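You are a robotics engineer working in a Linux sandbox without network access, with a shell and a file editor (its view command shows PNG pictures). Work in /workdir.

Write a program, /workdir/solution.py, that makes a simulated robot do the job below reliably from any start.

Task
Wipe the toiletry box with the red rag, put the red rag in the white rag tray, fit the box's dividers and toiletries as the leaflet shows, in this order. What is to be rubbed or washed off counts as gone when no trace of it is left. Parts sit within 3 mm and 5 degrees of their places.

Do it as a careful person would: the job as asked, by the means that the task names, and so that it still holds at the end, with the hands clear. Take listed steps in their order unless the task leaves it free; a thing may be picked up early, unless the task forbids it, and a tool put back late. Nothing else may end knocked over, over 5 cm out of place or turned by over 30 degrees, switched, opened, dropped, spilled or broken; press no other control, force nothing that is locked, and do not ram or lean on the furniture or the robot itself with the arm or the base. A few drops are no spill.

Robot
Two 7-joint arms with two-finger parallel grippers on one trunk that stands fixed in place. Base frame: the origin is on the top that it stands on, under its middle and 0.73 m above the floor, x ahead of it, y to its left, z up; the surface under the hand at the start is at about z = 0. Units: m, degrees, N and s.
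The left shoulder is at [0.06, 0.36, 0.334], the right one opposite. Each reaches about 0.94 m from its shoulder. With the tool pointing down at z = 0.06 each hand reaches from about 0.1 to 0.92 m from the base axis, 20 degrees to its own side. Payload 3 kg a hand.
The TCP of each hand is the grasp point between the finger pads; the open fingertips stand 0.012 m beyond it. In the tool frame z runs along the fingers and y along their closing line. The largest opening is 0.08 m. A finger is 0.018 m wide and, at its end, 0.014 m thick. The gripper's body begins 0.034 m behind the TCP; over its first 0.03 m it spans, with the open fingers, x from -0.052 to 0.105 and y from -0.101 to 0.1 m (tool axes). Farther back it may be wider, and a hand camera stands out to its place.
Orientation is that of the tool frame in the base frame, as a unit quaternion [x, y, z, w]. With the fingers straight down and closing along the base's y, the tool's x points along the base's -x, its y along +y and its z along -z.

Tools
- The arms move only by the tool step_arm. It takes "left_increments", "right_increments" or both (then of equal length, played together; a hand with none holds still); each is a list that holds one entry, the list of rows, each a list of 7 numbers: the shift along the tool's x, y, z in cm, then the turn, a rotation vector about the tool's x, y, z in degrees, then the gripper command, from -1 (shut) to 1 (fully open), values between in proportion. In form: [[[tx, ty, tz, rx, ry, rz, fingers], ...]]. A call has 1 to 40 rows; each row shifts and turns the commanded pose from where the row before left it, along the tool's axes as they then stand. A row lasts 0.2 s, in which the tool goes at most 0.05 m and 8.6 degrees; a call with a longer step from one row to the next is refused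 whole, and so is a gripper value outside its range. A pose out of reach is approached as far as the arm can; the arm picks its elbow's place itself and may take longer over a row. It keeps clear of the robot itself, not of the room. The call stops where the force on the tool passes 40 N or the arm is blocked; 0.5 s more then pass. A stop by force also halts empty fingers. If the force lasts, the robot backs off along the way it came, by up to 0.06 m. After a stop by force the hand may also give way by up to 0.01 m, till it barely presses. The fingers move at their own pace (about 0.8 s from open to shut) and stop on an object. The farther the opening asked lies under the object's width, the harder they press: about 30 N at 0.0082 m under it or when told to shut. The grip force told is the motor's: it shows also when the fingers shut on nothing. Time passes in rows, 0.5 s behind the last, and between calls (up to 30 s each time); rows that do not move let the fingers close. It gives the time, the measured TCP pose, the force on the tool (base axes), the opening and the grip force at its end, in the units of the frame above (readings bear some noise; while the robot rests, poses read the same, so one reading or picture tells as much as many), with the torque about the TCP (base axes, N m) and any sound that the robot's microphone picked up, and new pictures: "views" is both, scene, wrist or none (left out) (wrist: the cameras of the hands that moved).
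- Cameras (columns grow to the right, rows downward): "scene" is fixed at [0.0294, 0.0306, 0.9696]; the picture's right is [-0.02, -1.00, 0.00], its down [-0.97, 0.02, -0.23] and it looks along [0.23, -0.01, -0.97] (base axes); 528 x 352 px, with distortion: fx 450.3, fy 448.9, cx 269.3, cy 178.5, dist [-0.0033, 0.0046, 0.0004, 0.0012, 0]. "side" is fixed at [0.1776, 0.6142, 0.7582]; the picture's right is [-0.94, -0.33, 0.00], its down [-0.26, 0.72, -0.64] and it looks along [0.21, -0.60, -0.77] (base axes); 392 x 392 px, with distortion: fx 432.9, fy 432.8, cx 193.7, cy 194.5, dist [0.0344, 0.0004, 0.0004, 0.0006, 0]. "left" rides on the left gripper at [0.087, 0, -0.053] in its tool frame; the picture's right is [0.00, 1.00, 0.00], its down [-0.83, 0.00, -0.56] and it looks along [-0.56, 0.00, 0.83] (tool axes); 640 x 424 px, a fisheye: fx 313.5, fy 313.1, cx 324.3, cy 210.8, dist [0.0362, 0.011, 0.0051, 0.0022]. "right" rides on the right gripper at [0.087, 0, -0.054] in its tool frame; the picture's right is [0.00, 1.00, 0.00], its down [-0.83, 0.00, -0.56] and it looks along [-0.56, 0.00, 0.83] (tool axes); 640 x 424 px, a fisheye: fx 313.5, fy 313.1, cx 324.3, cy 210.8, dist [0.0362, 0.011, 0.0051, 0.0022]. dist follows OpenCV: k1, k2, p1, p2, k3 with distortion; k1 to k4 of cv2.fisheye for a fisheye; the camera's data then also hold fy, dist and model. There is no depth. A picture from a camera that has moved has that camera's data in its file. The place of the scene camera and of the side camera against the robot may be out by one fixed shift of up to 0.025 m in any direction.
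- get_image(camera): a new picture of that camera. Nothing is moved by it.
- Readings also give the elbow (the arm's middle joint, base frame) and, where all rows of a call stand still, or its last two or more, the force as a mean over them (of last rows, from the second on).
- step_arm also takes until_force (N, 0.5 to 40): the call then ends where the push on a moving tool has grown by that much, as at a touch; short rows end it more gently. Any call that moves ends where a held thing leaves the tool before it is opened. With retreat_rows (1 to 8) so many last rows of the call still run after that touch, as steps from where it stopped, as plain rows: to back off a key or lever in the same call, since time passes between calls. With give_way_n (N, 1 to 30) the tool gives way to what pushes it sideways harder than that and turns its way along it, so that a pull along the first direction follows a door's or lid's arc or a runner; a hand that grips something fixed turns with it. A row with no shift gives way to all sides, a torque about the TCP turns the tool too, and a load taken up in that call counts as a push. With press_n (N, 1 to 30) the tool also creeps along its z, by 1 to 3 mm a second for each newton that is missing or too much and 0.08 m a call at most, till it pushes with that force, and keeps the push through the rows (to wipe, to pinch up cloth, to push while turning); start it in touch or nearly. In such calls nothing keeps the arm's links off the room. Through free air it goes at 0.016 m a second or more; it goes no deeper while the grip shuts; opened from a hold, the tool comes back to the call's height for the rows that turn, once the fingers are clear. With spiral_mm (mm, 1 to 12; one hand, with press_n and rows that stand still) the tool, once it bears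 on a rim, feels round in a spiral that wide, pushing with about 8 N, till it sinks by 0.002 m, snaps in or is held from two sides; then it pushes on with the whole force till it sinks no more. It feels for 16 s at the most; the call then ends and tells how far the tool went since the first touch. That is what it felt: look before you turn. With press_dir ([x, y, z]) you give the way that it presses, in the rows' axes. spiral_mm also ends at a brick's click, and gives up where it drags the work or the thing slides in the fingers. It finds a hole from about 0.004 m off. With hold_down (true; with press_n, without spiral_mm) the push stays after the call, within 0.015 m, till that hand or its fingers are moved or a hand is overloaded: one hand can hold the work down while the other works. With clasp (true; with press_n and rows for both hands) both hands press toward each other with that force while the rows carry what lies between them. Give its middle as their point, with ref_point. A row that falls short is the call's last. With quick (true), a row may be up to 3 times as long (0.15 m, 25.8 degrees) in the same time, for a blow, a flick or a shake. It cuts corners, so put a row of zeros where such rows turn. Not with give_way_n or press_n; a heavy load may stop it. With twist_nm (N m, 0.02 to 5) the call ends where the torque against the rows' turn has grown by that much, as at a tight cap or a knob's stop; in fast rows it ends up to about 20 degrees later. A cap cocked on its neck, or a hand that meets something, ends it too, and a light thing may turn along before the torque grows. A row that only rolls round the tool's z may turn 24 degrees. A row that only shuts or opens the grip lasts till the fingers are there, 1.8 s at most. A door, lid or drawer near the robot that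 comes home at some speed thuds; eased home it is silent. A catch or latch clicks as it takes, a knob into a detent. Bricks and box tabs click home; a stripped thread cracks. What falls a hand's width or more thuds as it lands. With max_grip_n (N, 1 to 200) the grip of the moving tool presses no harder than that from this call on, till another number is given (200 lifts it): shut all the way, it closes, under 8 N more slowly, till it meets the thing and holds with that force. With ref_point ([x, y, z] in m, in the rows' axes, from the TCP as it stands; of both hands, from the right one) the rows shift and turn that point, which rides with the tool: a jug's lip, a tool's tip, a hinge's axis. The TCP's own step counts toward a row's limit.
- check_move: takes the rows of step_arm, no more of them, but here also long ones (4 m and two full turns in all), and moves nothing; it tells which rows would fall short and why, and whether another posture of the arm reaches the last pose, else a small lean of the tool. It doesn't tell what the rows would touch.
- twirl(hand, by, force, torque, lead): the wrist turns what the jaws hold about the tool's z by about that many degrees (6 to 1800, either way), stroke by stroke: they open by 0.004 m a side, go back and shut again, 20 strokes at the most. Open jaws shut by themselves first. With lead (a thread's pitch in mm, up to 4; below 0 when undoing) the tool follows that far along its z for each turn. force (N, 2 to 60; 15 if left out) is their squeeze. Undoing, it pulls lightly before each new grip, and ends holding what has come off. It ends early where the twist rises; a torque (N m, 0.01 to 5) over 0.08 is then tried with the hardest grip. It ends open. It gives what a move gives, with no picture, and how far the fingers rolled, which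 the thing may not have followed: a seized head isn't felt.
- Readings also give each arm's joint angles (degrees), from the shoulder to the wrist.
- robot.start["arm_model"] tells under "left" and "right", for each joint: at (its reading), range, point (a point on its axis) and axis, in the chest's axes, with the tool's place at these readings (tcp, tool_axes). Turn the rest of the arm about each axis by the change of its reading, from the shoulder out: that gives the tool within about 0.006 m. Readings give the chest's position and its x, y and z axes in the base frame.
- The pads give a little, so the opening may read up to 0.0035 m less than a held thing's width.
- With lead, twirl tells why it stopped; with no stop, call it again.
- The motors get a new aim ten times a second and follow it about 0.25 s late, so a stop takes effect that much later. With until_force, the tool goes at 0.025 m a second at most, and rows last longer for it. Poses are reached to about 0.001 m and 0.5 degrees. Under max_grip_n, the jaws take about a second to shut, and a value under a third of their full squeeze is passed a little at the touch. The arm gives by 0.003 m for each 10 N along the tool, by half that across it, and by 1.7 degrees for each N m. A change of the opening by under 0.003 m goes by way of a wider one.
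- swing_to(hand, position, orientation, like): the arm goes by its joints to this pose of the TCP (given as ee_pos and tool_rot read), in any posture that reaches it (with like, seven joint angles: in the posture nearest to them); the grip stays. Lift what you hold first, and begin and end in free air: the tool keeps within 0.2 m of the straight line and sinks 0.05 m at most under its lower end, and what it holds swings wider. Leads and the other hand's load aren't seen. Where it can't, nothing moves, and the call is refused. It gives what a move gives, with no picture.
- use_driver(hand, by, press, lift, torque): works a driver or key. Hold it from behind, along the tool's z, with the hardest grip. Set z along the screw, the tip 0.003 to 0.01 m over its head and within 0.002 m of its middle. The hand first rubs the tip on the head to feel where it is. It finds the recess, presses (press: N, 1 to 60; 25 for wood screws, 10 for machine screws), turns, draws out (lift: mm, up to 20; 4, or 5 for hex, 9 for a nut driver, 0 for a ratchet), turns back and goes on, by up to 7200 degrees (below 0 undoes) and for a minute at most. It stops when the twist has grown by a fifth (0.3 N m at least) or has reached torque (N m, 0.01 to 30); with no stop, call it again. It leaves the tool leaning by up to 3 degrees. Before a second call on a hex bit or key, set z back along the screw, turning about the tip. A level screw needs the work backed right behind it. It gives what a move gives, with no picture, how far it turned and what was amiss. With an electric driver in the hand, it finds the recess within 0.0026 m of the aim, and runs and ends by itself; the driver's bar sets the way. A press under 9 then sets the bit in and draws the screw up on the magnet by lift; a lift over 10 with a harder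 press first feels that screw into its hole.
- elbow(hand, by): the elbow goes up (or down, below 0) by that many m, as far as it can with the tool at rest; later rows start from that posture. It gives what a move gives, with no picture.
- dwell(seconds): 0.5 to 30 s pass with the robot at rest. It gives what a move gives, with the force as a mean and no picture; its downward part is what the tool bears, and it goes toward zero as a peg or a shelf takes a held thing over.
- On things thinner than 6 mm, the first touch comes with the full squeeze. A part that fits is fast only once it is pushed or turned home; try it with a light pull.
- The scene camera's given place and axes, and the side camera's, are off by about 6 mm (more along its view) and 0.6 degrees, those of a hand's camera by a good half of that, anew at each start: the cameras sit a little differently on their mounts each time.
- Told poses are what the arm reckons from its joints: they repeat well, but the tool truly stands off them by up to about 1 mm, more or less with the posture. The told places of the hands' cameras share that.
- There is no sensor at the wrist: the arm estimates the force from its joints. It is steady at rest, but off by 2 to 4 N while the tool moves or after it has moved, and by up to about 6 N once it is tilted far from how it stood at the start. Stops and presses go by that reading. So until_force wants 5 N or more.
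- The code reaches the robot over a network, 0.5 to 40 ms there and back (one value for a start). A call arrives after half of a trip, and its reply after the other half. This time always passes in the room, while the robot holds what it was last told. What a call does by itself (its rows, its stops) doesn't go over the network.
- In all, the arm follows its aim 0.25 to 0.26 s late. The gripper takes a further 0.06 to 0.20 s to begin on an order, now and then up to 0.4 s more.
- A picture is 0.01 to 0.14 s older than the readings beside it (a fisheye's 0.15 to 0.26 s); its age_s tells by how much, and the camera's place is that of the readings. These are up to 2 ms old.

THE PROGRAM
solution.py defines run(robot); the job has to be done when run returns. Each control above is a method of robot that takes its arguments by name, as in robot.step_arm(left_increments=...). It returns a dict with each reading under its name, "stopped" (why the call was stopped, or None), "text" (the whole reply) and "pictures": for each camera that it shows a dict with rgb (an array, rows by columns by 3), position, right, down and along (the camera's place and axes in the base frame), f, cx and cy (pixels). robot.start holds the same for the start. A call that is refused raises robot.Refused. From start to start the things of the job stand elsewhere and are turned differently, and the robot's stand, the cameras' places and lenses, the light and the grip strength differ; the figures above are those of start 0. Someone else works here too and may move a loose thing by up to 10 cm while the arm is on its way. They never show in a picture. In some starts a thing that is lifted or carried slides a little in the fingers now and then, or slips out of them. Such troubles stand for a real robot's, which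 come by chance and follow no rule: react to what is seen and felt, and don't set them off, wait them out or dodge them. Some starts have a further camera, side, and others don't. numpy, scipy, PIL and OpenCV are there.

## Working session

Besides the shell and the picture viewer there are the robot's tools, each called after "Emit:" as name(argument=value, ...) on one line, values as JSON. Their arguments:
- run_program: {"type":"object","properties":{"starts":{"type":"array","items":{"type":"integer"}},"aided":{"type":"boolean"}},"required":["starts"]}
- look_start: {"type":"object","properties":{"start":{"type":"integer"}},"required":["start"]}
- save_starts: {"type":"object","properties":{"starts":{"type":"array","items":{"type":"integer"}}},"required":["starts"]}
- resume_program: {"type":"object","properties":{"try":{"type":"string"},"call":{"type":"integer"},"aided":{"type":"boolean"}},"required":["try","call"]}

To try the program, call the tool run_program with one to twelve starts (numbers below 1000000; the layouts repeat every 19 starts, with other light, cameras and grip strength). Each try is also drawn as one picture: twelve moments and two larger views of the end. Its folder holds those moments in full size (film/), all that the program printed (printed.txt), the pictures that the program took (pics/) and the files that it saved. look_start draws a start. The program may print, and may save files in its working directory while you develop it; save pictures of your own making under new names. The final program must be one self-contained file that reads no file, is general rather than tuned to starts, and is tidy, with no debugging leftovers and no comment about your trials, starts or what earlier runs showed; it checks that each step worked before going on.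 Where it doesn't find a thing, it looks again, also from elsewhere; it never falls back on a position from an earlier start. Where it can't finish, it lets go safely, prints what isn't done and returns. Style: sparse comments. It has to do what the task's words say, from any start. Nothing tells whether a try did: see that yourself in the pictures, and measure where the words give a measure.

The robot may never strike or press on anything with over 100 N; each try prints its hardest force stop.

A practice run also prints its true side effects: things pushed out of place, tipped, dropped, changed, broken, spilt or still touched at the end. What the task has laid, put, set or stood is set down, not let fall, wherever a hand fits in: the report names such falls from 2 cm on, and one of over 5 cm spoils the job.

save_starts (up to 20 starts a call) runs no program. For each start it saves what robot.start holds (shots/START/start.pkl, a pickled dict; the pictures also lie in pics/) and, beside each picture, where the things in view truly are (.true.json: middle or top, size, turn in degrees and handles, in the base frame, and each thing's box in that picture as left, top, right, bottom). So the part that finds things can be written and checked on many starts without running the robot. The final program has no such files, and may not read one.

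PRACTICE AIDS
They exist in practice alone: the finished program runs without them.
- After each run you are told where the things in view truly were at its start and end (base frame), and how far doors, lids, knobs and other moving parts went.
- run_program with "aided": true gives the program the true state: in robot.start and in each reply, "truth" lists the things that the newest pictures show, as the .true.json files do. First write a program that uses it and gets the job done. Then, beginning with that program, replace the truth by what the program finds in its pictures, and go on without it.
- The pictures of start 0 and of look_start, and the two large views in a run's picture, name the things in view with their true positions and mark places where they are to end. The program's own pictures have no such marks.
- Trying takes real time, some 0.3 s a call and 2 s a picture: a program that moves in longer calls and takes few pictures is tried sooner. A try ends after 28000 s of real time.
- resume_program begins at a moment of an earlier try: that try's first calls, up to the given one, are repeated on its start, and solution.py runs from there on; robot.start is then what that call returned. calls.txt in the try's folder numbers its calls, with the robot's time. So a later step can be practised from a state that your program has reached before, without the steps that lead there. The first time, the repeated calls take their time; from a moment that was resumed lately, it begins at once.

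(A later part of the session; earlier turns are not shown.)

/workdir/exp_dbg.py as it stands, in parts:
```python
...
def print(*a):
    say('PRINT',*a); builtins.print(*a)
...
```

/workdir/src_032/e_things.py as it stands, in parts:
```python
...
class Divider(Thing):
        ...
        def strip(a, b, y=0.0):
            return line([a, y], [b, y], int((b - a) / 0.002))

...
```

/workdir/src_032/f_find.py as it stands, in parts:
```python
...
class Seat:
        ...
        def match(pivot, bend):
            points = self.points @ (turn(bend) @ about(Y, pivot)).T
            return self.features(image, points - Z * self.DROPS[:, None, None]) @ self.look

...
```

```bash
cd /workdir && sed -n '/===== toner/,$p' runs/032_start63/trace.txt | python3 -c "
import sys,re
last=None
for l in sys.stdin:
    m=re.match(r'\s+check (\w+) (\[.*?\]) (\[.*?\]) .*?short: (row [^(]*)\(row \d+: ([^;]*); short by ([\d.]+)',l)
    if m:
        key=(m[1],m[3])
        if key!=last: print(); print('  ',m[1],re.sub(r'\s+',' ',m[3]),end=' ')
        print('|',m[4].replace('row ','').replace(' ',''),m[5][-5:],m[6],end=' '); last=key
    elif 'PRINT' in l or 'snap' in l: print(); print(l.strip()[:100],end=''); last=None
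" | cut -c1-260 | head -50
```

```text
   left [ 0.22 -0.3 0.21 -15.11 34. 0. ] | 10,11 r arm 0.03 | 10,11 r arm 0.03 | 10,11 r arm 0.03 | 12,13 r arm 0.03 | 12,13 r arm 0.03 | 12,13 r arm 0.03 | 12,13 r arm 0.03 | 12,13 r arm 0.032 | 12,13 r arm 0.03 
   left [ 0.22 -0.28 0.21 14.89 34. 0. ] | 10,11 r arm 0.006 | 10,11 r arm 0.006 | 10,11 r arm 0.004 | 11,12 r arm 0.006 | 11,12 r arm 0.006 | 11,12 r arm 0.004 | 12,13 r arm 0.006 | 11,12 r arm 0.006 | 11,12 r arm 0.006 
   left [ 0.21 -0.26 0.21 44.89 34. 0. ] | 10,11 r arm 0.026 | 10,11 r arm 0.026 | 10,11 r arm 0.026 | 11,12 r arm 0.026 | 11,12 r arm 0.026 | 11,12 r arm 0.026 | 12,13 r arm 0.026 | 12,13 r arm 0.026 | 12,13 r arm 0.026 
   left [ 0.2 -0.3 0.22 -15.11 22. 0. ] | 10,11 r arm 0.066 | 10,11 r arm 0.066 | 10,11 r arm 0.066 | 12,13 r arm 0.066 | 12,13 r arm 0.066 | 12,13 r arm 0.066 | 12,13 r arm 0.066 | 12,13 r arm 0.066 | 12,13 r arm 0.066 
   left [ 0.18 -0.27 0.27 -270.11 22. 0. ] | 13,14,15 r arm 0.01 | 13,14,15 r arm 0.01 | 13,14,15 r arm 0.01 | 13,14,15 r arm 0.01 | 13,14,15 r arm 0.01 | 13,14,15 r arm 0.01 
t457 snap 41 look_at<view right [ 221.4 -298.7  206.7] [-10.  34.   0.] w80.0
   left [ 0.18 -0.29 0.12 -15.23 10. -0. ] | 10,11 r arm 0.057 | 10,11 r arm 0.057 | 10,11 r arm 0.057 | 12,13 r arm 0.057 | 12,13 r arm 0.057 | 12,13 r arm 0.057 | 14,15 r arm 0.057 | 14,15 r arm 0.057 | 14,15 r arm 0.057 
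   left [ 0.18 -0.29 0.12 -150.23 0. 0. ] | 9,10,11 r arm 0.022 | 9,10,11 r arm 0.022 | 9,10,11 r arm 0.022 | 11,12,13 r arm 0.022 | 11,12,13 r arm 0.022 | 11,12,13 r arm 0.022 | 17,18,19 r arm 0.022 | 17,18,19 r arm 0.022 | 17,18,19 r arm 0.022 
   left [ 0.18 -0.29 0.12 -15.23 20. 0. ] | 10,11 r arm 0.052 | 10,11 r arm 0.051 | 10,11 r arm 0.033 | 12,13 r arm 0.033 | 12,13 r arm 0.033 | 12,13 r arm 0.054 | 14,15 r arm 0.054 | 14,15 r arm 0.052 | 14,15 r arm 0.033 
   left [ 0.18 -0.29 0.12 -159.23 -10. 0. ] | 10,11 r arm 0.05 | 10,11 r arm 0.05 | 10,11 r arm 0.05 | 12,13 r arm 0.04 | 12,13 r arm 0.04 | 12,13 r arm 0.041 | 18,19 r arm 0.039 | 18,19 r arm 0.04 | 18,19 r arm 0.04 
t470 snap 42 look_at<view right [ 189.2 -249.   208.5] [77.8 34.   0. ] w80.0
   right [ 0.18 -0.29 0.12 93.1 58. -0. ] | 4  body 0.049 | 4  body 0.048 | 4  body 0.048 | 9  body 0.048 | 9  body 0.048 | 9  body 0.048 | 10  body 0.048 | 10  body 0.048 | 10  body 0.048 
   right [ 0.18 -0.29 0.12 93.1 72. 0. ] | 5  body 0.047 | 5  body 0.047 | 5  body 0.047 | 9  body 0.047 | 9  body 0.045 | 9  body 0.047 | 11  body 0.047 | 11  body 0.047 | 11  body 0.047 
t481 snap 43 look_at<look_around left [ 348.5 -321.9  235.4] [25. 34.  0.] w79.6
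   left [ 0.22 -0.31 0.24 25. 34. 0. ] | 5,6,7 r arm 0.021 | 5,6,7 r arm 0.019 | 5,6,7 r arm 0.019 | 9,10,11 r arm 0.019 | 9,10,11 r arm 0.019 | 9,10,11 r arm 0.019 | 10,11,12 r arm 0.019 | 10,11,12 r arm 0.019 | 10,11,12 r arm 0.019 
   left [ 0.22 -0.33 0.24 -5. 34. 0. ] | 5,6,7 r arm 0.022 | 5,6,7 r arm 0.022 | 5,6,7 r arm 0.022 | 9,10,11 r arm 0.022 | 9,10,11 r arm 0.022 | 9,10,11 r arm 0.022 | 10,11,12 r arm 0.022 | 10,11,12 r arm 0.022 | 10,11,12 r arm 0.022 
   left [ 0.21 -0.3 0.24 55. 34. 0. ] | 5,6,7 r arm 0.017 | 5,6,7 r arm 0.017 | 5,6,7 r arm 0.017 | 9,10,11 r arm 0.017 | 9,10,11 r arm 0.015 | 9,10,11 r arm 0.017 | 10,11,12 r arm 0.017 | 10,11,12 r arm 0.017 | 10,11,12 r arm 0.017 
PRINT Trying again: no room for the hand at the toner bottle
t491 snap 44 look_at<look_around left [ 349.4 -323.   237.6] [25. 34.  0.] w79.6
PRINT Trying again: no room for the hand at the toner bottle
t500 snap 45 look_at<look_around left [ 349.5 -323.   237.6] [25. 34.  0.] w79.6
PRINT Trying again: no room for the hand at the toner bottle
   left [ 0.22 -0.3 0.21 -14.9 34. 0. ] | 6,7 r arm 0.046 | 6,7 r arm 0.046 | 6,7 r arm 0.046 | 9,10 r arm 0.046 | 9,10 r arm 0.046 | 9,10 r arm 0.046 | 11,12 r arm 0.046 | 11,12 r arm 0.046 | 11,12 r arm 0.046 
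   left [ 0.22 -0.28 0.21 15.1 34. 0. ] | 6,7 r arm 0.046 | 6,7 r arm 0.046 | 6,7 r arm 0.046 | 9,10 r arm 0.046 | 9,10 r arm 0.046 | 9,10 r arm 0.046 | 10,11 r arm 0.046 | 10,11 r arm 0.046 | 10,11 r arm 0.046 
   left [ 0.21 -0.26 0.21 45.1 34. 0. ] | 6,7 r arm 0.039 | 6,7 r arm 0.039 | 6,7 r arm 0.037 | 9,10 r arm 0.039 | 9,10 r arm 0.039 | 9,10 r arm 0.037 | 10,11 r arm 0.039 | 10,11 r arm 0.039 | 10,11 r arm 0.037 
   left [ 0.2 -0.3 0.22 -14.9 22. 0. ] | 6,7 r arm 0.052 | 6,7 r arm 0.052 | 6,7 r arm 0.052 | 10,11 r arm 0.052 | 10,11 r arm 0.052 | 10,11 r arm 0.052 | 12,13 r arm 0.052 | 12,13 r arm 0.052 | 12,13 r arm 0.052 
t516 snap 46 look_at<view right [ 221.7 -297.8  207.6] [-10.  34.   0.] w79.6
   left [ 0.18 -0.29 0.12 -15.02 10. -0. ] | 9,10,11 r arm 0.046 | 9,10,11 r arm 0.046 | 7,9,10,11 r arm 0.007 | 11,12,13 r arm 0.046 | 11,12,13 r arm 0.044 | 9,11,12,13 r arm 0.007 | 13,14,15 r arm 0.046 | 13,14,15 r arm 0.046 | 11,13,14,15 r arm 0.007 
   left [ 0.18 -0.29 0.12 -150.02 0. 0. ] | 9,10,11 r arm 0.019 | 9,10,11 r arm 0.019 | 9,10,11 r arm 0.019 | 11,12,13 r arm 0.019 | 11,12,13 r arm 0.019 | 11,12,13 r arm 0.019 | 17,18,19 r arm 0.019 | 17,18,19 r arm 0.019 | 17,18,19 r arm 0.019 
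   left [ 0.18 -0.29 0.12 -150.02 -10. -0. ] | 10,11 r arm 0.05 | 10,11 r arm 0.05 | 10,11 r arm 0.05 | 12,13 r arm 0.05 | 12,13 r arm 0.05 | 12,13 r arm 0.05 | 18,19 r arm 0.05 | 18,19 r arm 0.05 | 18,19 r arm 0.05 
   left [ 0.18 -0.29 0.12 -15.02 20. -0. ] | 10,11 r arm 0.039 | 10,11 r arm 0.037 | 10,11 r arm 0.037 | 12,13 r arm 0.04 | 12,13 r arm 0.04 | 12,13 r arm 0.04 | 14,15 r arm 0.039 | 14,15 r arm 0.039 | 14,15 r arm 0.039 
t529 snap 47 look_at<view right [ 190.  -249.6  207.1] [78. 34.  0.] w79.6
   right [ 0.18 -0.29 0.12 93.03 58. -0. ] | 4  body 0.049 | 4  body 0.048 | 4  body 0.048 | 9  body 0.048 | 9  body 0.048 | 9  body 0.048 | 10  body 0.047 | 10  body 0.047 | 10  body 0.047 
   right [ 0.18 -0.29 0.12 93.03 72. 0. ] | 5  body 0.045 | 5  body 0.045 | 5  body 0.045 | 9  body 0.047 | 9  body 0.045 | 9  body 0.045 | 11  body 0.045 | 11  body 0.045 | 11  body 0.045 
t540 snap 48 look_at<look_around left [ 345.9 -321.6  235.1] [25. 34.  0.] w79.6
   left [ 0.22 -0.31 0.24 25. 34. 0. ] | 5,6,7 r arm 0.018 | 5,6,7 r arm 0.018 | 5,6,7 r arm 0.017 | 9,10,11 r arm 0.018 | 9,10,11 r arm 0.017 | 9,10,11 r arm 0.018 | 10,11,12 r arm 0.018 | 10,11,12 r arm 0.018 | 10,11,12 r arm 0.018 
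   left [ 0.22 -0.33 0.24 -5. 34. 0. ] | 5,6,7 r arm 0.019 | 5,6,7 r arm 0.019 | 5,6,7 r arm 0.019 | 9,10,11 r arm 0.019 | 9,10,11 r arm 0.019 | 9,10,11 r arm 0.019 | 10,11,12 r arm 0.019 | 10,11,12 r arm 0.019 | 10,11,12 r arm 0.019 
   left [ 0.21 -0.3 0.24 55. 34. 0. ] | 5,6,7 r arm 0.012 | 5,6,7 r arm 0.012 | 5,6,7 r arm 0.012 | 9,10,11 r arm 0.012 | 9,10,11 r arm 0.012 | 9,10,11 r arm 0.012 | 11,12,13 r arm 0.012 | 11,12,13 r arm 0.012 | 11,12,13 r arm 0.012 
PRINT Trying again: no room for the hand at the toner bottle
t550 snap 49 look_at<look_around left [ 350.2 -322.6  237.2] [25. 34.  0.] w79.6
PRINT Trying again: no room for the hand at the toner bottle
t559 snap 50 look_at<look_around left [ 350.3 -322.6  237.2] [25. 34.  0.] w79.6
PRINT Trying again: no room for the hand at the toner bottle
   left [ 0.22 -0.3 0.21 -14.97 34. 0. ] | 6,7 r arm 0.041 | 6,7 r arm 0.043 | 6,7 r arm 0.041 | 9,10 r arm 0.043 | 9,10 r arm 0.043 | 9,10 r arm 0.043 | 11,12 r arm 0.043 | 11,12 r arm 0.043 | 11,12 r arm 0.043 
   left [ 0.22 -0.28 0.21 15.03 34. 0. ] | 6,7 r arm 0.043 | 6,7 r arm 0.043 | 6,7 r arm 0.043 | 9,10 r arm 0.043 | 9,10 r arm 0.043 | 9,10 r arm 0.043 | 10,11 r arm 0.043 | 10,11 r arm 0.043 | 10,11 r arm 0.043 
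   left [ 0.21 -0.26 0.21 45.03 34. 0. ] | 6,7 r arm 0.034 | 6,7 r arm 0.034 | 6,7 r arm 0.034 | 9,10 r arm 0.034 | 9,10 r arm 0.036 | 9,10 r arm 0.034 | 10,11 r arm 0.034 | 10,11 r arm 0.034 | 10,11 r arm 0.034 
   left [ 0.2 -0.3 0.22 -14.97 22. 0. ] | 6,7 r arm 0.047 | 6,7 r arm 0.047 | 6,7 r arm 0.047 | 10,11 r arm 0.047 | 10,11 r arm 0.047 | 10,11 r arm 0.047 | 12,13 r arm 0.047 | 12,13 r arm 0.047 | 12,13 r arm 0.047 
   left [ 0.18 -0.27 0.27 -269.97 22. 0. ] | 13,14,15 r arm 0.017 | 13,14,15 r arm 0.017 | 13,14,15 r arm 0.017 
t576 snap 51 look_at<view right [ 223.2 -296.7  207.6] [-10.  34.   0.] w79.6
```

```bash
cd /workdir; ls; wc -l src/*.py; ls runs | tail -20
```

```text
cases.py
data.py
dbg.py
dust.py
e1.py
e2.py
e3.py
e4.py
ex1_body.py
ex2_body.py
ex3_body.py
ex4_body.py
ex5_body.py
ex6_body.py
ex7_body.py
exp_a.py
exp_a2.py
exp_a3.py
exp_b.py
exp_c.py
exp_collect.py
exp_dbg.py
exp_div.py
exp_e.py
exp_f.py
exp_g.py
exp_post.py
explib.py
falls.py
fitgeo.py
floor.py
held.py
mont.py
off.py
off2.py
off3.py
pics
prep.py
rep.py
replay.py
runs
shots
showlog.py
solution.py
src
src_020
src_021
src_022
src_023
src_025
src_028
src_029
src_032
start0
sub.py
t1.py
t10.py
t11.py
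t12.py
t13.py
t14.py
t15.py
t16.py
t17.py
t18.py
t19.py
t2.py
t20.py
t21.py
t22.py
t23.py
t24.py
t25.py
t26.py
t27.py
t28.py
t29.py
t3.py
t30.py
t31.py
t32.py
t33.py
t34.py
t35.py
t36.py
t37.py
t38.py
t39.py
t4.py
t40.py
t41.py
t42.py
t43.py
t44.py
t45.py
t46.py
t47.py
t48.py
t49.py
t5.py
t6.py
t7.py
t8.py
t9.py
t_sol.py
test_vis.py
tune.py
v
vis0.py
vis1.py
    85 src/a_head.py
   143 src/b_arm.py
    87 src/c_space.py
   131 src/d_shot.py
   450 src/e_things.py
   288 src/f_find.py
   226 src/g_scene.py
   179 src/h_hands.py
   109 src/i_watch.py
   147 src/j_wipe.py
   309 src/k_move.py
   182 src/l_fit.py
   125 src/m_rescue.py
    65 src/n_run.py
  2526 total
029_start5
029_start6
029_start8
029_start9
030_start6
031_start25
031_start44
031_start6
032_start54
032_start55
032_start56
032_start57
032_start58
032_start59
032_start60
032_start61
032_start62
032_start63
032_start64
032_start65
```

```bash
cd /workdir; cat src/j_wipe.py
```

```text
class Wiping:
    OPENING, PRESS, LEVEL = 0.064, 5.5, 0.023

    def __init__(self, watch, mover):
        self.watch, self.mover, self.scene = watch, mover, watch.scene

    def best(self, arm, poses, costs, opening, skip=(), rise=0.16):
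        poses = arm.unwound(poses)
        ratings = self.watch.rating(arm, poses, opening, [self.scene.rag, *skip], rise) - costs
        return poses[ratings.argmax()], ratings.max()

    def pinch_pose(self, arm):
        rag = self.scene.rag
        merits = rag.depth - 0.6 * np.linalg.norm(rag.cells - rag.position, axis=1)
        for _ in range(8):
            point = rag.cells[merits.argmax()]
            poses = np.array([pose_at(point + Z * 0.023, yaw, pitch)
                              for yaw in range(0, 360, 15) for pitch in (0, 12, 22, 32)])
            pose, rating = self.best(arm, poses, 0.15 * abs(poses[:, 4] - 12), self.OPENING)
            if rating > -500:
                break
            merits[np.linalg.norm(rag.cells - point, axis=1) < 0.013] = -1
        return pose, rating - 200 * np.linalg.norm(point - rag.position)

    def laying_pose(self, arm):
        tray = self.scene.tray
        poses = np.array([pose_at(tray.position + Z * 0.032, tray.yaw + yaw, pitch, roll) for yaw in range(0, 360, 15)
                          for pitch in (0, 15, 30) for roll in (0, -20, 20)])
        costs = 0.1 * poses[:, 4] + 0.15 * abs(poses[:, 5]) + 0.1 * abs(wrap(poses[:, 3] - tray.yaw, 180))
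        return self.best(arm, poses, costs, 0.04)

    def strokes(self, arm, skip=()):
        """The rating and the poses of a round: twice to both ends of each lane, as far as there is room."""
        box, best = self.scene.box, (-1000, None)
        # How far out, and how much the outer end of the palm is raised.
        ends = (0.062, 0), (0.056, 0), (0.06, 10), (0.06, 20), (0.05, 0), (0.05, 20), (0.043, 0), (0.043, 20)
        for side, pitch, lanes in ((1, 10, (0, -0.02, 0.02)), (-1, 0, (0, -0.02, 0.012))):
            def pose(x, y, roll=0):
                lift = 0.014 * abs(np.sin(np.radians(roll)))
                return pose_at(box.world([x, y, self.LEVEL + lift]), box.yaw - 90 * side, pitch, roll * side)

            rating = self.watch.rating(arm, arm.unwound([pose(0, 0)]), 0.004, [box, *skip], 0.14)[0]
            way = []
            for y in lanes:
                way.append(pose(0, y))
                for sign in (1, -1):
                    poses = arm.unwound([pose(sign * x, y, sign * roll) for x, roll in ends])
                    free = self.watch.rating(arm, poses, 0.004, [box, *skip], 0, 0.0025) > 0
                    rating -= free.argmax() if free.any() else 1000
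                    x, roll = sign * np.array(ends[free.argmax()])
                    way += [pose(x, y, roll), pose(0.55 * x, y, 0.55 * roll), pose(x, y, roll), pose(0, y)]
            if rating > best[0]:
                best = rating, arm.unwound(way + way[:1])
        return best

    def choose_arm(self):
        def rating(arm, skip=()):
            return min(self.pinch_pose(arm)[1], self.laying_pose(arm)[1]) + self.strokes(arm, skip)[0]

        self.mover.clear_way(lambda skip: max(rating(arm, skip) for arm in self.watch.arms) > -500, self.scene.box)
        return max(self.watch.arms, key=lambda arm: rating(arm) + 2 * arm.sign)

    def take_rag(self, arm):
        watch, rag = self.watch, self.scene.rag
        watch.find(arm, rag, self.pinch_pose(arm)[0][3])
        pose, rating = self.pinch_pose(arm)
        if rating < -500:
            raise Trouble('the rag is out of reach')
        arm.opening = self.OPENING
        watch.go(arm, at_height(pose, 0.045))
        watch.run(arm, at_height(arm.pose, 0.004), until_force=6)
        arm.opening = 0.0
        arm.rest(7, press_n=4, press_dir=arm.downward)
        watch.run(arm, at_height(arm.pose, 0.17), step=0.02, rest=1)
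        if arm.width < 0.0012:
            raise Trouble('the fingers did not get the rag')
        arm.load = rag

    def rub(self, arm):
        watch = self.watch
        rating, way = self.strokes(arm)
        if rating < -500:
            self.stow()
            raise Trouble('no room for wiping')
        watch.go(arm, at_height(way[0], 0.16))
        if watch.lower(arm, at_height(arm.pose, 0.04)) > 0.004:
            raise Trouble('the hand met something above the floor of the box')
        watch.run(arm, at_height(arm.pose, 0.014), until_force=6)
        for part in np.array_split(way, 4):
            watch.run(arm, *shifted(part, Z * (arm.position[2] - self.LEVEL)), step=0.02, press_n=self.PRESS,
                      press_dir=arm.downward)
        watch.run(arm, at_height(arm.pose, 0.17), step=0.025)

    def dust_left(self, arm):
        """The most dust in any part of the floor, as a share of what was there at first."""
        box = self.scene.box
        for turned in (90, -90, 0):
            shot = self.watch.find(arm, box, box.yaw + turned)
            if shot and shot.sees(box.world(DUSTY_FLOOR)).all():
                before, now = (v.reshape(4, 38, 2, 38) for v in (self.scene.dust, speckle(box, shot)))
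                return ((before * now).sum((1, 3)) / (before * before).sum((1, 3))).max()
        raise Trouble('the floor of the box cannot be seen')

    def wipe(self):
        watch = self.watch
        arm = watch.holder() or self.choose_arm()
        if not arm.load:
            self.take_rag(arm)
            watch.find(watch.other(arm), self.scene.box)
        # A round after the last one that shows dust takes off what is too faint to see.
        was_clean = False
        for _ in range(7):
            if was_clean and self.strokes(arm)[0] < -500:
                return
            self.rub(arm)
            clean = self.dust_left(watch.other(arm)) < 0.2
            if clean and was_clean:
                return
            was_clean = clean
        raise Failure('dust is left in the box')

    def is_stowed(self, arm):
        scene = self.scene
        shot = self.watch.find(arm, scene.tray, scene.tray.yaw + 90)
        if not (shot and scene.locate(scene.rag, [shot])):
            self.watch.search(scene.rag)
        return (abs(scene.tray.local(scene.rag.cells)[:, :2]) < [Tray.L, Tray.W]).all(1).mean() > 0.99

    def stow(self):
        watch, scene = self.watch, self.scene
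        arm = watch.holder()
        if not arm:
            arm = max(watch.arms, key=lambda a: min(self.pinch_pose(a)[1], self.laying_pose(a)[1]))
            self.take_rag(arm)
        watch.find(watch.other(arm), scene.tray)
        pose, rating = self.laying_pose(arm)
        if rating < -500:
            raise Trouble('the rag tray is out of reach')
        watch.go(arm, at_height(pose, 0.14))
        watch.lower(arm, at_height(pose, 0.03))
        arm.load = None
        arm.set_fingers(0.04)
        watch.run(arm, at_height(arm.pose, 0.15), step=0.02)
        if not self.is_stowed(arm):
            raise Trouble('the rag is not wholly in its tray')
```

```bash
cd /workdir; cat src/h_hands.py
```

```text
class Trouble(Exception):
    """A step went wrong in a way that another try may mend."""


def camera_at(point, yaw, pitch):
    pose = pose_at(point, yaw, pitch)
    return shifted(pose, -axes(pose) @ CAMERA)


def at_height(pose, z):
    return shifted(pose, Z * (z - pose[..., 2:3]))


class Hands:
    """Moves the arms clear of the scene, and looks at it."""
    PARK = {'left': pose_at([0.38, 0.5, 0.36], 10, 15), 'right': pose_at([0.34, -0.58, 0.36], -25, 15)}

    def __init__(self, robot):
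        self.robot, self.scene = robot, Scene()
        self.left, self.right = self.arms = Arm(robot, 'left'), Arm(robot, 'right')
        self.active = self.dropped = None

    def other(self, arm):
        return self.left if arm is self.right else self.right

    def holder(self):
        return next((arm for arm in self.arms if arm.load), None)

    def handiest(self, point):
        return min(self.arms, key=lambda arm: abs(np.linalg.norm(point[:2] - arm.shoulder[:2]) - 0.48)
                   + bool(arm.load))

    def snap(self, arm):
        shot = Shot(self.robot.get_image(camera=arm.side)['pictures'][arm.side], arm)
        self.scene.clutter.carve(shot)
        return shot

    def rating(self, arm, poses, opening, skip=(), rise=0.09, least=0.003):
        """Above zero for poses that the arm can take and leave upward; more is better."""
        margin = np.minimum(arm.joints(poses)[1], arm.joints(shifted(poses, Z * rise))[1])
        margin[arm.was_refused(poses)] = -1
        gap = np.full(len(poses), -1.0)
        if (margin > 0).any():
            gap[margin > 0] = self.scene.clearance(poses[margin > 0], opening, skip)
        return np.where(gap > least, 4 * np.sqrt(1000 * gap.clip(0, 0.015)) + 2 * np.sqrt(margin.clip(0, 16)), -1000)

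    def room(self, arm, poses):
        gap = self.scene.clearance(poses, max(arm.opening, arm.width), [arm.load])
        if arm.load is self.scene.rag:
            gap = np.minimum(gap, self.scene.gap(poses[:, None, :3] + Rag.HANGING).min(1))
        elif arm.load:
            points = (arm.load.world(arm.load.surface) - arm.position) @ arm.rotation
            gap = np.minimum(gap, self.scene.gap(carried(poses, points) - Z * arm.load.SAG, [arm.load]).min(1))
        return gap

    def porch(self, arm, pose):
        """Beside the other arm's shoulder there is no way up, so there the hand comes and goes sideways."""
        if pose[2] < 0.3 and np.linalg.norm((pose[:3] - self.other(arm).shoulder)[:2]) < 0.2:
            way = np.linspace(pose, shifted(pose, [0, 0.13 * arm.sign, 0.025]), 8)
            room = self.room(arm, way)
            if room.min() > min(room[0], 0.008) - 0.003:
                return [way[-1]]
        return []

    def route(self, arm, goal, beyond):
        lead, tail = self.porch(arm, arm.pose), [*self.porch(arm, goal), goal]
        start, end = [arm.pose, *lead][-1], tail[0]
        need = min(0.016, *self.room(arm, shifted(np.array([start, end]), Z * 0.4)) - 0.001)
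        slack = min(0, *arm.joints([start, end])[1]) - 1
        hub = np.array([0.36, 0.02 * arm.sign])
        for turns in ([], [0.5], [0, 1]):
            refusals = 0
            for height in np.arange(min(start[2], end[2]), 0.44, 0.02):
                a, b = at_height(start, max(height, start[2])), at_height(end, max(height, end[2]))
                across = [a, *(np.r_[hub, (a + share * (b - a))[2:]] for share in turns), b]
                if self.room(arm, np.vstack([a, between(across, 0.02, 10)])).min() < need:
                    continue
                if arm.joints(between([start, *across, end], 0.03, 15))[1].min() < slack:
                    continue
                if arm.can_follow([*lead, *across, *tail, shifted(goal, Z * beyond)]):
                    return [*lead, *across, *tail]
                refusals += 1
                if refusals == 3:
                    break

    def reaches(self, arm, goal, above=0.0):
        """Goes up, across and down to so far above the goal, if there is a way to the goal itself."""
        if self.active not in (arm, None):
            self.park(self.active)
        self.active = arm
        goal = arm.unwound(goal)
        way = self.route(arm, shifted(goal, Z * above), -above)
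        if way:
            self.run(arm, *way, step=0.025 if arm.load else 0.04, rest=1)
            if np.linalg.norm(arm.position - way[-1][:3]) < 0.01:
                return True
        arm.refused.append(goal)
        return False

    def go(self, arm, goal):
        if not self.reaches(arm, goal):
            raise Trouble('no clear way for the arm')

    def run(self, arm, *way, **options):
        """Moves with the load in mind, and tells whether a touch ended the move."""
        load = arm.load if isinstance(arm.load, Thing) else None
        if load:
            position, rotation = (load.position - arm.position) @ arm.rotation, arm.rotation.T @ load.rotation
        stopped = arm.move(*way, **options)
        if load:
            load.position, load.rotation = arm.position + arm.rotation @ position, arm.rotation @ rotation
        self.check_load(arm)
        if stopped and 'until_force' not in options and 'press_n' not in options:
            raise Trouble(stopped)
        return bool(stopped)

    def check_load(self, arm):
        if arm.load and arm.width < (0.001 if arm.load is self.scene.rag else 0.0025):
            self.dropped, arm.load = arm.load, None
            self.dropped.position = arm.position * [1, 1, 0]
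            raise Trouble(f'the {self.dropped.name} slipped out')

    def lower(self, arm, pose, force=10):
        """Goes down to the pose until something resists, and tells how far above it that was."""
        for _ in range(3):
            height = arm.position[2]
            if not self.run(arm, pose, until_force=force) or arm.position[2] > height - 0.003:
                break
            if arm.position[2] < pose[2] + 0.004:
                break
        return arm.position[2] - pose[2]

    def back_off(self):
        """Takes the working hand straight up, with its load if it has one."""
        arm = self.active
        if arm and arm.position[2] < 0.19:
            if not arm.load and arm.opening < arm.width - 0.001:
                arm.set_fingers(arm.width + 0.014)
            with suppress(Trouble):
                self.run(arm, at_height(arm.pose, 0.2), step=0.015)

    def park(self, arm):
        self.go(arm, self.PARK[arm.side])
        if arm.twist > 25 and not arm.load:
            arm.lift_elbow()
        self.active = None

    def untwist(self):
        if self.active and self.active.twist > 50:
            with suppress(Trouble):
                self.park(self.active)

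    def look_at(self, arm, point, height, yaw=None):
        """A picture from above the point, with the hand turned to about that yaw, if the arm gets there."""
        yaw = arm.angles[0] if yaw is None else yaw
        arm.opening = arm.opening if arm.load else 0.08
        poses, costs = [], []
        for pitch in (34, 22, 10):
            for turned in range(-180, 180, 15):
                for rise in (0, 0.05):
                    back = turn(yaw + turned) @ X * (height - point[2]) * np.tan(np.radians(34 - pitch)) * 0.6
                    poses.append(camera_at([*(point - back)[:2], height + rise], yaw + turned, pitch))
                    costs.append(0.12 * abs(turned) + 0.3 * (34 - pitch) + 60 * rise)
        poses = arm.unwound(poses)
        ratings = self.rating(arm, poses, 0.08, [arm.load], rise=0)
        ratings[self.room(arm, poses) < 0.02] = -1000
        for _ in range(6):
            ratings[arm.was_refused(poses)] = -1000
            k = np.argmax(ratings - costs)
            if ratings[k] > 0 and self.reaches(arm, poses[k]):
                return self.snap(arm)

    def view(self, arm, point, yaw=None):
        shot = self.look_at(arm, point, 0.3, yaw)
        if not shot and not self.other(arm).load:
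            shot = self.look_at(self.other(arm), point, 0.3)
        return shot or self.look_at(arm, 0.75 * point + [0.08, 0, 0], 0.38) or self.snap(arm)
```

```bash
cd /workdir; cat src/a_head.py src/b_arm.py src/i_watch.py src/n_run.py
```

```text
"""Wipe the toiletry box, put the rag in its tray, then fit the dividers and the toiletries.

Lengths are in metres and angles in degrees. A hand pose is (x, y, z, yaw, pitch, roll):
at zero angles the fingers point down and the hand camera is on the robot's side.
"""
from collections import namedtuple
from contextlib import suppress
from copy import copy
from functools import cached_property, lru_cache, partial
from itertools import combinations, islice, product

import cv2
import numpy as np
from scipy import ndimage
from scipy.spatial import ConvexHull
from scipy.spatial.transform import Rotation

X, Y, Z = np.eye(3)
CAMERA = np.array([0.0866, 0.0, -0.0535])
CAMERA_PITCH = 34.0
OWN_FRAME = np.zeros(3), np.eye(3)


class Failure(Exception):
    pass


def wrap(angle, period=360.0):
    return (angle + period / 2) % period - period / 2


def unit(v):
    return v / np.maximum(np.linalg.norm(v, axis=-1, keepdims=True), 1e-12)


def about(axis, angle):
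    a, cross = np.radians(angle)[..., None, None], np.cross(np.eye(3), axis)
    return np.eye(3) + np.sin(a) * cross + (1 - np.cos(a)) * (cross @ cross)


def turn(yaw):
    return about(Z, yaw)


def heading(v):
    return np.degrees(np.arctan2(v[..., 1], v[..., 0]))


def axes(pose):
    return turn(pose[..., 3]) @ about(Y, pose[..., 4]) @ about(X, pose[..., 5]) * [-1, 1, -1]


def pose_at(point, yaw, pitch=0.0, roll=0.0):
    return np.array([*point, yaw, pitch, roll], float)


def pose_from(point, rotation):
    yaw = heading(-rotation[..., 0])
    rest = turn(-yaw) @ rotation
    angles = np.stack([yaw, heading(rest[..., ::2, 0] * [-1, 1]), heading(rest[..., 1, 1:])], -1)
    return np.concatenate([point, angles], -1)


def shifted(pose, by):
    return np.concatenate([pose[..., :3] + by, pose[..., 3:]], -1)


def backed(pose, by):
    return shifted(pose, -by * axes(pose)[..., 2])


def moved(poses, before, after):
    """The poses that keep to a thing as it goes from one position and rotation to another."""
    change = after[1] @ before[1].T
    return pose_from(after[0] + (poses[..., :3] - before[0]) @ change.T, change @ axes(poses))


def between(way, step, angle):
    """Poses along the waypoints, the first one left out."""
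    poses = []
    for a, b in zip(way, way[1:]):
        n = max(1, np.linalg.norm(b[:3] - a[:3]) / step, np.linalg.norm(b[3:] - a[3:]) / angle)
        poses += list(np.linspace(a, b, int(np.ceil(n)) + 1)[1:])
    return np.array(poses)


class Arm:
    def __init__(self, robot, side):
        self.robot, self.side, self.state = robot, side, robot.start
        self.model = {k: np.array(v, float) for k, v in robot.start['arm_model'][side].items()}
        self.chest = np.array(robot.start['chest position'])
        self.shoulder = self.model['point'][0] + self.chest
        self.sign = 1 if side == 'left' else -1
        self.opening, self.load, self.refused = 0.08, None, []
        self.mount = np.zeros(6)
        self.table_colour = np.array([90.0, 100, 92])
        self.angles = np.zeros(3)
        self.resync()

    def read(self, name):
        return np.array(self.state[f'{self.side}_{name}'], float)

    @property
    def position(self):
        return self.read('ee_pos')

    @property
    def rotation(self):
        return Rotation.from_quat(self.read('tool_rot')).as_matrix()

    @property
    def width(self):
        return float(self.read('gripper_width'))

    @property
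    def pose(self):
        return np.concatenate([self.position, self.angles])

    @property
    def twist(self):
        """How far the elbow has swung from its upright plane."""
        return abs(self.read('joint angles')[2])

    @property
    def downward(self):
        return (-Z @ self.rotation).tolist()

    def resync(self):
        self.angles = self.angles + wrap(pose_from(self.position, self.rotation)[3:] - self.angles)

    def azimuth(self, points):
        return heading(np.asarray(points)[..., :2] - self.shoulder[:2])

    def unwound(self, poses):
        """The same poses with the yaw counted within the wrist's range."""
        poses = np.array(poses, float)
        middle = self.azimuth(poses) - 45 * self.sign
        poses[..., 3] = middle + wrap(poses[..., 3] - middle)
        return poses

    def joints(self, poses):
        """Joint angles with the elbow up, and their least distance from a limit."""
        poses, m = np.atleast_2d(poses), self.model
        goal, want = poses[:, :3] - self.chest, axes(poses)
        azimuth = self.azimuth(poses[:, :3] - 0.2 * want[:, :, 2])
        q = np.tile([0.0, 0, 0, 135, 0, 55, 0], (len(poses), 1))
        q[:, 0], q[:, 6] = -self.sign * azimuth, self.sign * (poses[:, 3] - azimuth)
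        free = [0, 1, 3, 4, 5, 6]
        for _ in range(18):
            rot, shift, lines = np.tile(np.eye(3), (len(q), 1, 1)), np.zeros((len(q), 3)), []
            for axis, point, angle in zip(unit(m['axis']), m['point'], (q - m['at']).T):
                lines.append((rot @ axis, rot @ point + shift))
                rot = rot @ Rotation.from_rotvec(np.radians(angle)[:, None] * axis).as_matrix()
                shift = lines[-1][1] - rot @ point
            tcp = rot @ m['tcp'] + shift
            twist = Rotation.from_matrix(want @ (rot @ m['tool_axes'].T).transpose(0, 2, 1)).as_rotvec()
            error = np.hstack([goal - tcp, 0.3 * twist])
            jac = np.stack([np.hstack([np.cross(a, tcp - p), 0.3 * a]) for a, p in lines], -1)[:, :, free]
            normal = jac.transpose(0, 2, 1) @ jac + 2e-4 * np.eye(6)
            change = np.degrees(np.linalg.solve(normal, jac.transpose(0, 2, 1) @ error[..., None])[..., 0])
            q[:, free] += change / np.maximum(1, abs(change).max(1, keepdims=True) / 25)
        low, high = m['range'].T + [[10, 0, 0, 35, 50, 36, 10], [-10, 0, 0, 0, -50, 0, -10]]
        forearm = np.linspace(lines[3][1], lines[5][1], 8)
        from_post = np.linalg.norm(forearm[..., :2] + [0.018, 0], axis=-1).min(0)
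        links = np.concatenate([forearm, np.linspace(lines[6][1], tcp, 3)[:2]])
        from_other = np.linalg.norm(links[..., :2] - self.shoulder[:2] * [1, -1], axis=-1).min(0)
        margin = np.minimum.reduce([np.minimum(q - low, high - q).min(1), (from_post - 0.105) * 300,
                                    np.interp(from_other, [0, 0.135, 0.17, 0.25], [-30, 0, 1, 20])])
        return q, np.where(np.linalg.norm(error, axis=1) < 0.003, margin, -90)

    def was_refused(self, poses):
        return (abs(poses[:, None] - np.reshape(self.refused, (-1, 6))) < [0.02, 0.02, 0.1, 20, 7, 7]).all(2).any(1)

    def rows(self, poses):
        p, rot, rows = self.position, self.rotation, []
        for pose, new in zip(poses, axes(poses)):
            twist = Rotation.from_matrix(rot.T @ new).as_rotvec(degrees=True)
            rows.append([*(100 * rot.T @ (pose[:3] - p)), *twist, self.opening / 0.04 - 1])
            p, rot = pose[:3], new
        return np.array(rows).tolist()

    def can_follow(self, way):
        poses = between([self.pose, *way], 0.12, 30.0)
        try:
            reply = self.robot.check_move(**{f'{self.side}_increments': [self.rows(poses)]})
        except self.robot.Refused:
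            return False
        return f'{self.side} hand would fall short' not in reply['text']

    def play(self, rows, **options):
        for i in range(0, len(rows), 40):
            self.state = self.robot.step_arm(**{f'{self.side}_increments': [rows[i:i + 40]]}, **options)
            if self.state['stopped']:
                break
        return self.state['stopped']

    def rest(self, count, **options):
        return self.play([[0, 0, 0, 0, 0, 0, self.opening / 0.04 - 1]] * count, **options)

    def move(self, *way, step=0.04, rest=0, **options):
        """Goes through the poses and returns why it stopped early, if it did."""
        poses = between([self.pose, *way], step, 7.0)
        stopped = self.play(self.rows(np.vstack([poses] + [poses[-1:]] * rest)), **options)
        self.angles = poses[-1, 3:].copy()
        if np.degrees(Rotation.from_matrix(self.rotation.T @ axes(poses[-1])).magnitude()) > 1.4:
            self.resync()
            self.angles = self.unwound(self.pose)[3:] if stopped else self.angles
        return stopped

    def settle(self, pose, within=0.0006):
        for _ in range(3):
            twist = np.degrees(Rotation.from_matrix(self.rotation.T @ axes(pose)).magnitude())
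            if np.linalg.norm(self.position - pose[:3]) < within and twist < 500 * within:
                break
            self.move(pose, step=0.01)

    def set_fingers(self, opening):
        self.opening = float(np.clip(opening, 0, 0.08))
        self.rest(2)

    def lift_elbow(self):
        try:
            self.state = self.robot.swing_to(hand=self.side, position=self.position.tolist(),
                                             orientation=self.read('tool_rot').tolist(),
                                             like=self.joints(self.pose)[0][0].tolist())
        except self.robot.Refused:
            pass



class Watch(Hands):
    """Keeps the scene up to date."""

    def get_ready(self):
        for arm in self.arms:
            arm.move(at_height(arm.pose, 0.38))
        self.park(self.left)
        for attempt in range(4):
            shots = self.survey(attempt)
            for _, position, yaw in candidates(self.scene.box, shots, True, count=1):
                self.scene.box.put(position, yaw)
                if self.calibrate(shots):
                    return self.take_stock(shots)
        raise Failure('the toiletry box is not to be found')

    def survey(self, attempt=0):
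        shots = []
        for arm, point in ((self.right, [0.36, -0.22, 0.45]), (self.right, [0.3, 0.02, 0.42]),
                           (self.left, [0.36, 0.36, 0.45])):
            away = [[0, 0, 0], [0.06, -0.08, -0.02], [0.03, 0.09, -0.02], [0.1, 0, 0]][attempt % 4]
            self.go(arm, camera_at(np.add(point, away), 0, CAMERA_PITCH))
            shots.append(self.snap(arm))
        return shots

    def calibrate(self, shots):
        box, views = self.scene.box, []
        for arm in self.arms:
            for side in (-1, 1):
                yaw = arm.azimuth(box.position) + 65 * side * arm.sign
                views.append(self.look_at(arm, box.position, 0.27, yaw) or self.view(arm, box.position))
        agreement = calibrate(box, shots + views)
        shots += views
        self.scene.dust = np.mean([speckle(box, view) * view.sees(box.world(DUSTY_FLOOR)) for view in views], 0)
        return min(agreement[-4:]) > 0.55

    def take_stock(self, shots):
        scene = self.scene
        for thing in (scene.box, scene.tray, scene.rag, scene.long, *scene.shorts, *scene.toiletries):
            if not scene.locate(thing, shots):
                self.search(thing)

    def search(self, thing):
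        scene, tried = self.scene, []
        may_fall = thing in scene.parts and thing.position is not None
        if may_fall and self.examine(thing, thing.position):
            return
        for attempt in range(4):
            shots = self.survey(attempt)
            if not may_fall and scene.locate(thing, shots):
                return
            for position, rotation in scene.guesses(thing, shots, X * 0.33, 0.45) if may_fall else []:
                middle = position + rotation @ thing.middle
                if len(tried) < 2 * (attempt + 1) and all(np.linalg.norm(middle - point) > 0.08 for point in tried):
                    tried.append(middle)
                    if self.examine(thing, middle):
                        return
        raise Failure(f'the {thing.name} is not to be found')

    def examine(self, part, point, earlier=()):
        """Looks for a part near the point from three sides, be it standing or not. Minds what it may have hit."""
        scene, point = self.scene, point * [1, 1, 0]
        arm = self.handiest(point)
        yaw = arm.azimuth(point)
        shots = [self.view(arm, point + offset, yaw) for offset in ring(0.07, 3) @ turn(yaw + 180).T]
        scene.fitted.pop(part, None)
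        part.position = None
        scene.locate(scene.box, shots, 0.15)
        for other in scene.solids(part, scene.box, scene.tray):
            if sum(scene.in_view(other, shot) for shot in shots) > 1 and np.linalg.norm(other.position - point) < 0.2:
                seated = other in scene.fitted and isinstance(other, Divider)
                if not seated and not scene.confirm(other, shots, 0.5, 0.003):
                    scene.fitted.pop(other, None)
                    scene.locate_fallen(other, shots, other.position)
        part.put(point)
        if not scene.locate_fallen(part, [*shots, *earlier], point):
            return False
        middle = part.world(part.middle)
        return bool(earlier) or np.linalg.norm((middle - point)[:2]) < 0.11 or self.examine(part, middle, shots)

    def find_dropped(self):
        if self.dropped is self.scene.rag:
            self.find(self.handiest(self.dropped.position), self.dropped)
        elif self.dropped:
            self.dropped.put(self.dropped.position, self.dropped.yaw)
            self.search(self.dropped)
        self.dropped = None

    def find(self, arm, thing, yaw=None):
        """Looks where the thing was last seen, and farther if need be. Minds its neighbours too.

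        Gives the picture, if the thing was found in it.
        """
        scene = self.scene
        shots = [self.view(arm, thing.world(thing.middle) * [1, 1, 0] if thing in scene.parts else thing.position, yaw)]
        if not scene.locate(thing, shots, 0.15):
            return self.search(thing)
        for other in scene.solids(thing, scene.tray, *scene.fitted):
            if np.linalg.norm(other.position - thing.position) < 0.25 and scene.in_view(other, shots[0]):
                scene.locate(other, shots, 0.15)
        return shots[0]

    def look_around(self, thing):
        """Views from several sides show how far unknown things near it really reach."""
        arm = self.handiest(thing.position)
        outward = Y * np.sign(thing.position[1])
        for offset in (0.05 * outward + 0.13 * X, 0.04 * outward, 0.05 * outward - 0.08 * X):
            self.look_at(arm, thing.position + offset, 0.33)


class Job:
    def __init__(self, robot):
        self.watch = Watch(robot)
        self.scene, self.mover = self.watch.scene, Mover(self.watch)
        self.wiping, self.fitting = Wiping(self.watch, self.mover), Fitting(self.watch, self.mover)
        self.rescue = Rescue(self.watch, self.mover)
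        self.steps = [('look the table over', self.watch.get_ready), ('wipe the box', self.wiping.wipe),
                      ('put the rag in its tray', self.wiping.stow),
                      *((f'fit the {part.name}', partial(self.fitting.fit, part)) for part in self.scene.parts),
                      *((f'check the {part.name}', partial(self.fitting.fit, part))
                        for part in self.scene.toiletries[:-1])]

    def attempt(self, step):
        for tries in range(9):
            for arm in self.watch.arms if tries % 3 == 0 else []:
                arm.refused.clear()
            try:
                self.rescue.tidy()
                return step()
            except Trouble as trouble:
                print(f'Trying again: {trouble}')
                self.watch.back_off()
        raise Failure('too many tries')

    def do(self):
        while self.steps:
            self.attempt(self.steps[0][1])
            del self.steps[0]

    def empty(self, arm):
        """Puts down whatever the hand still holds."""
        watch, load = self.watch, arm.load
        with suppress(Trouble, Failure):
            if load is self.scene.rag:
                self.wiping.stow()
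            elif regrips(load, own_pose(arm)):
                self.mover.lay_down(arm, load.rotation)
            else:
                self.mover.put_away(arm)
        if arm.load:
            watch.lower(arm, at_height(arm.pose, 0.015), 6)
            arm.load = None
            arm.set_fingers(arm.width + 0.014)

    def withdraw(self):
        watch = self.watch
        if watch.holder():
            with suppress(Trouble):
                self.empty(watch.holder())
        watch.back_off()
        if watch.active:
            with suppress(Trouble):
                watch.park(watch.active)


def run(robot):
    job = Job(robot)
    try:
        job.do()
    except (Failure, robot.Refused) as reason:
        print(f'Stopped: {reason}. Not done:', '; '.join(name for name, _ in job.steps))
    with suppress(robot.Refused):
        job.withdraw()
```

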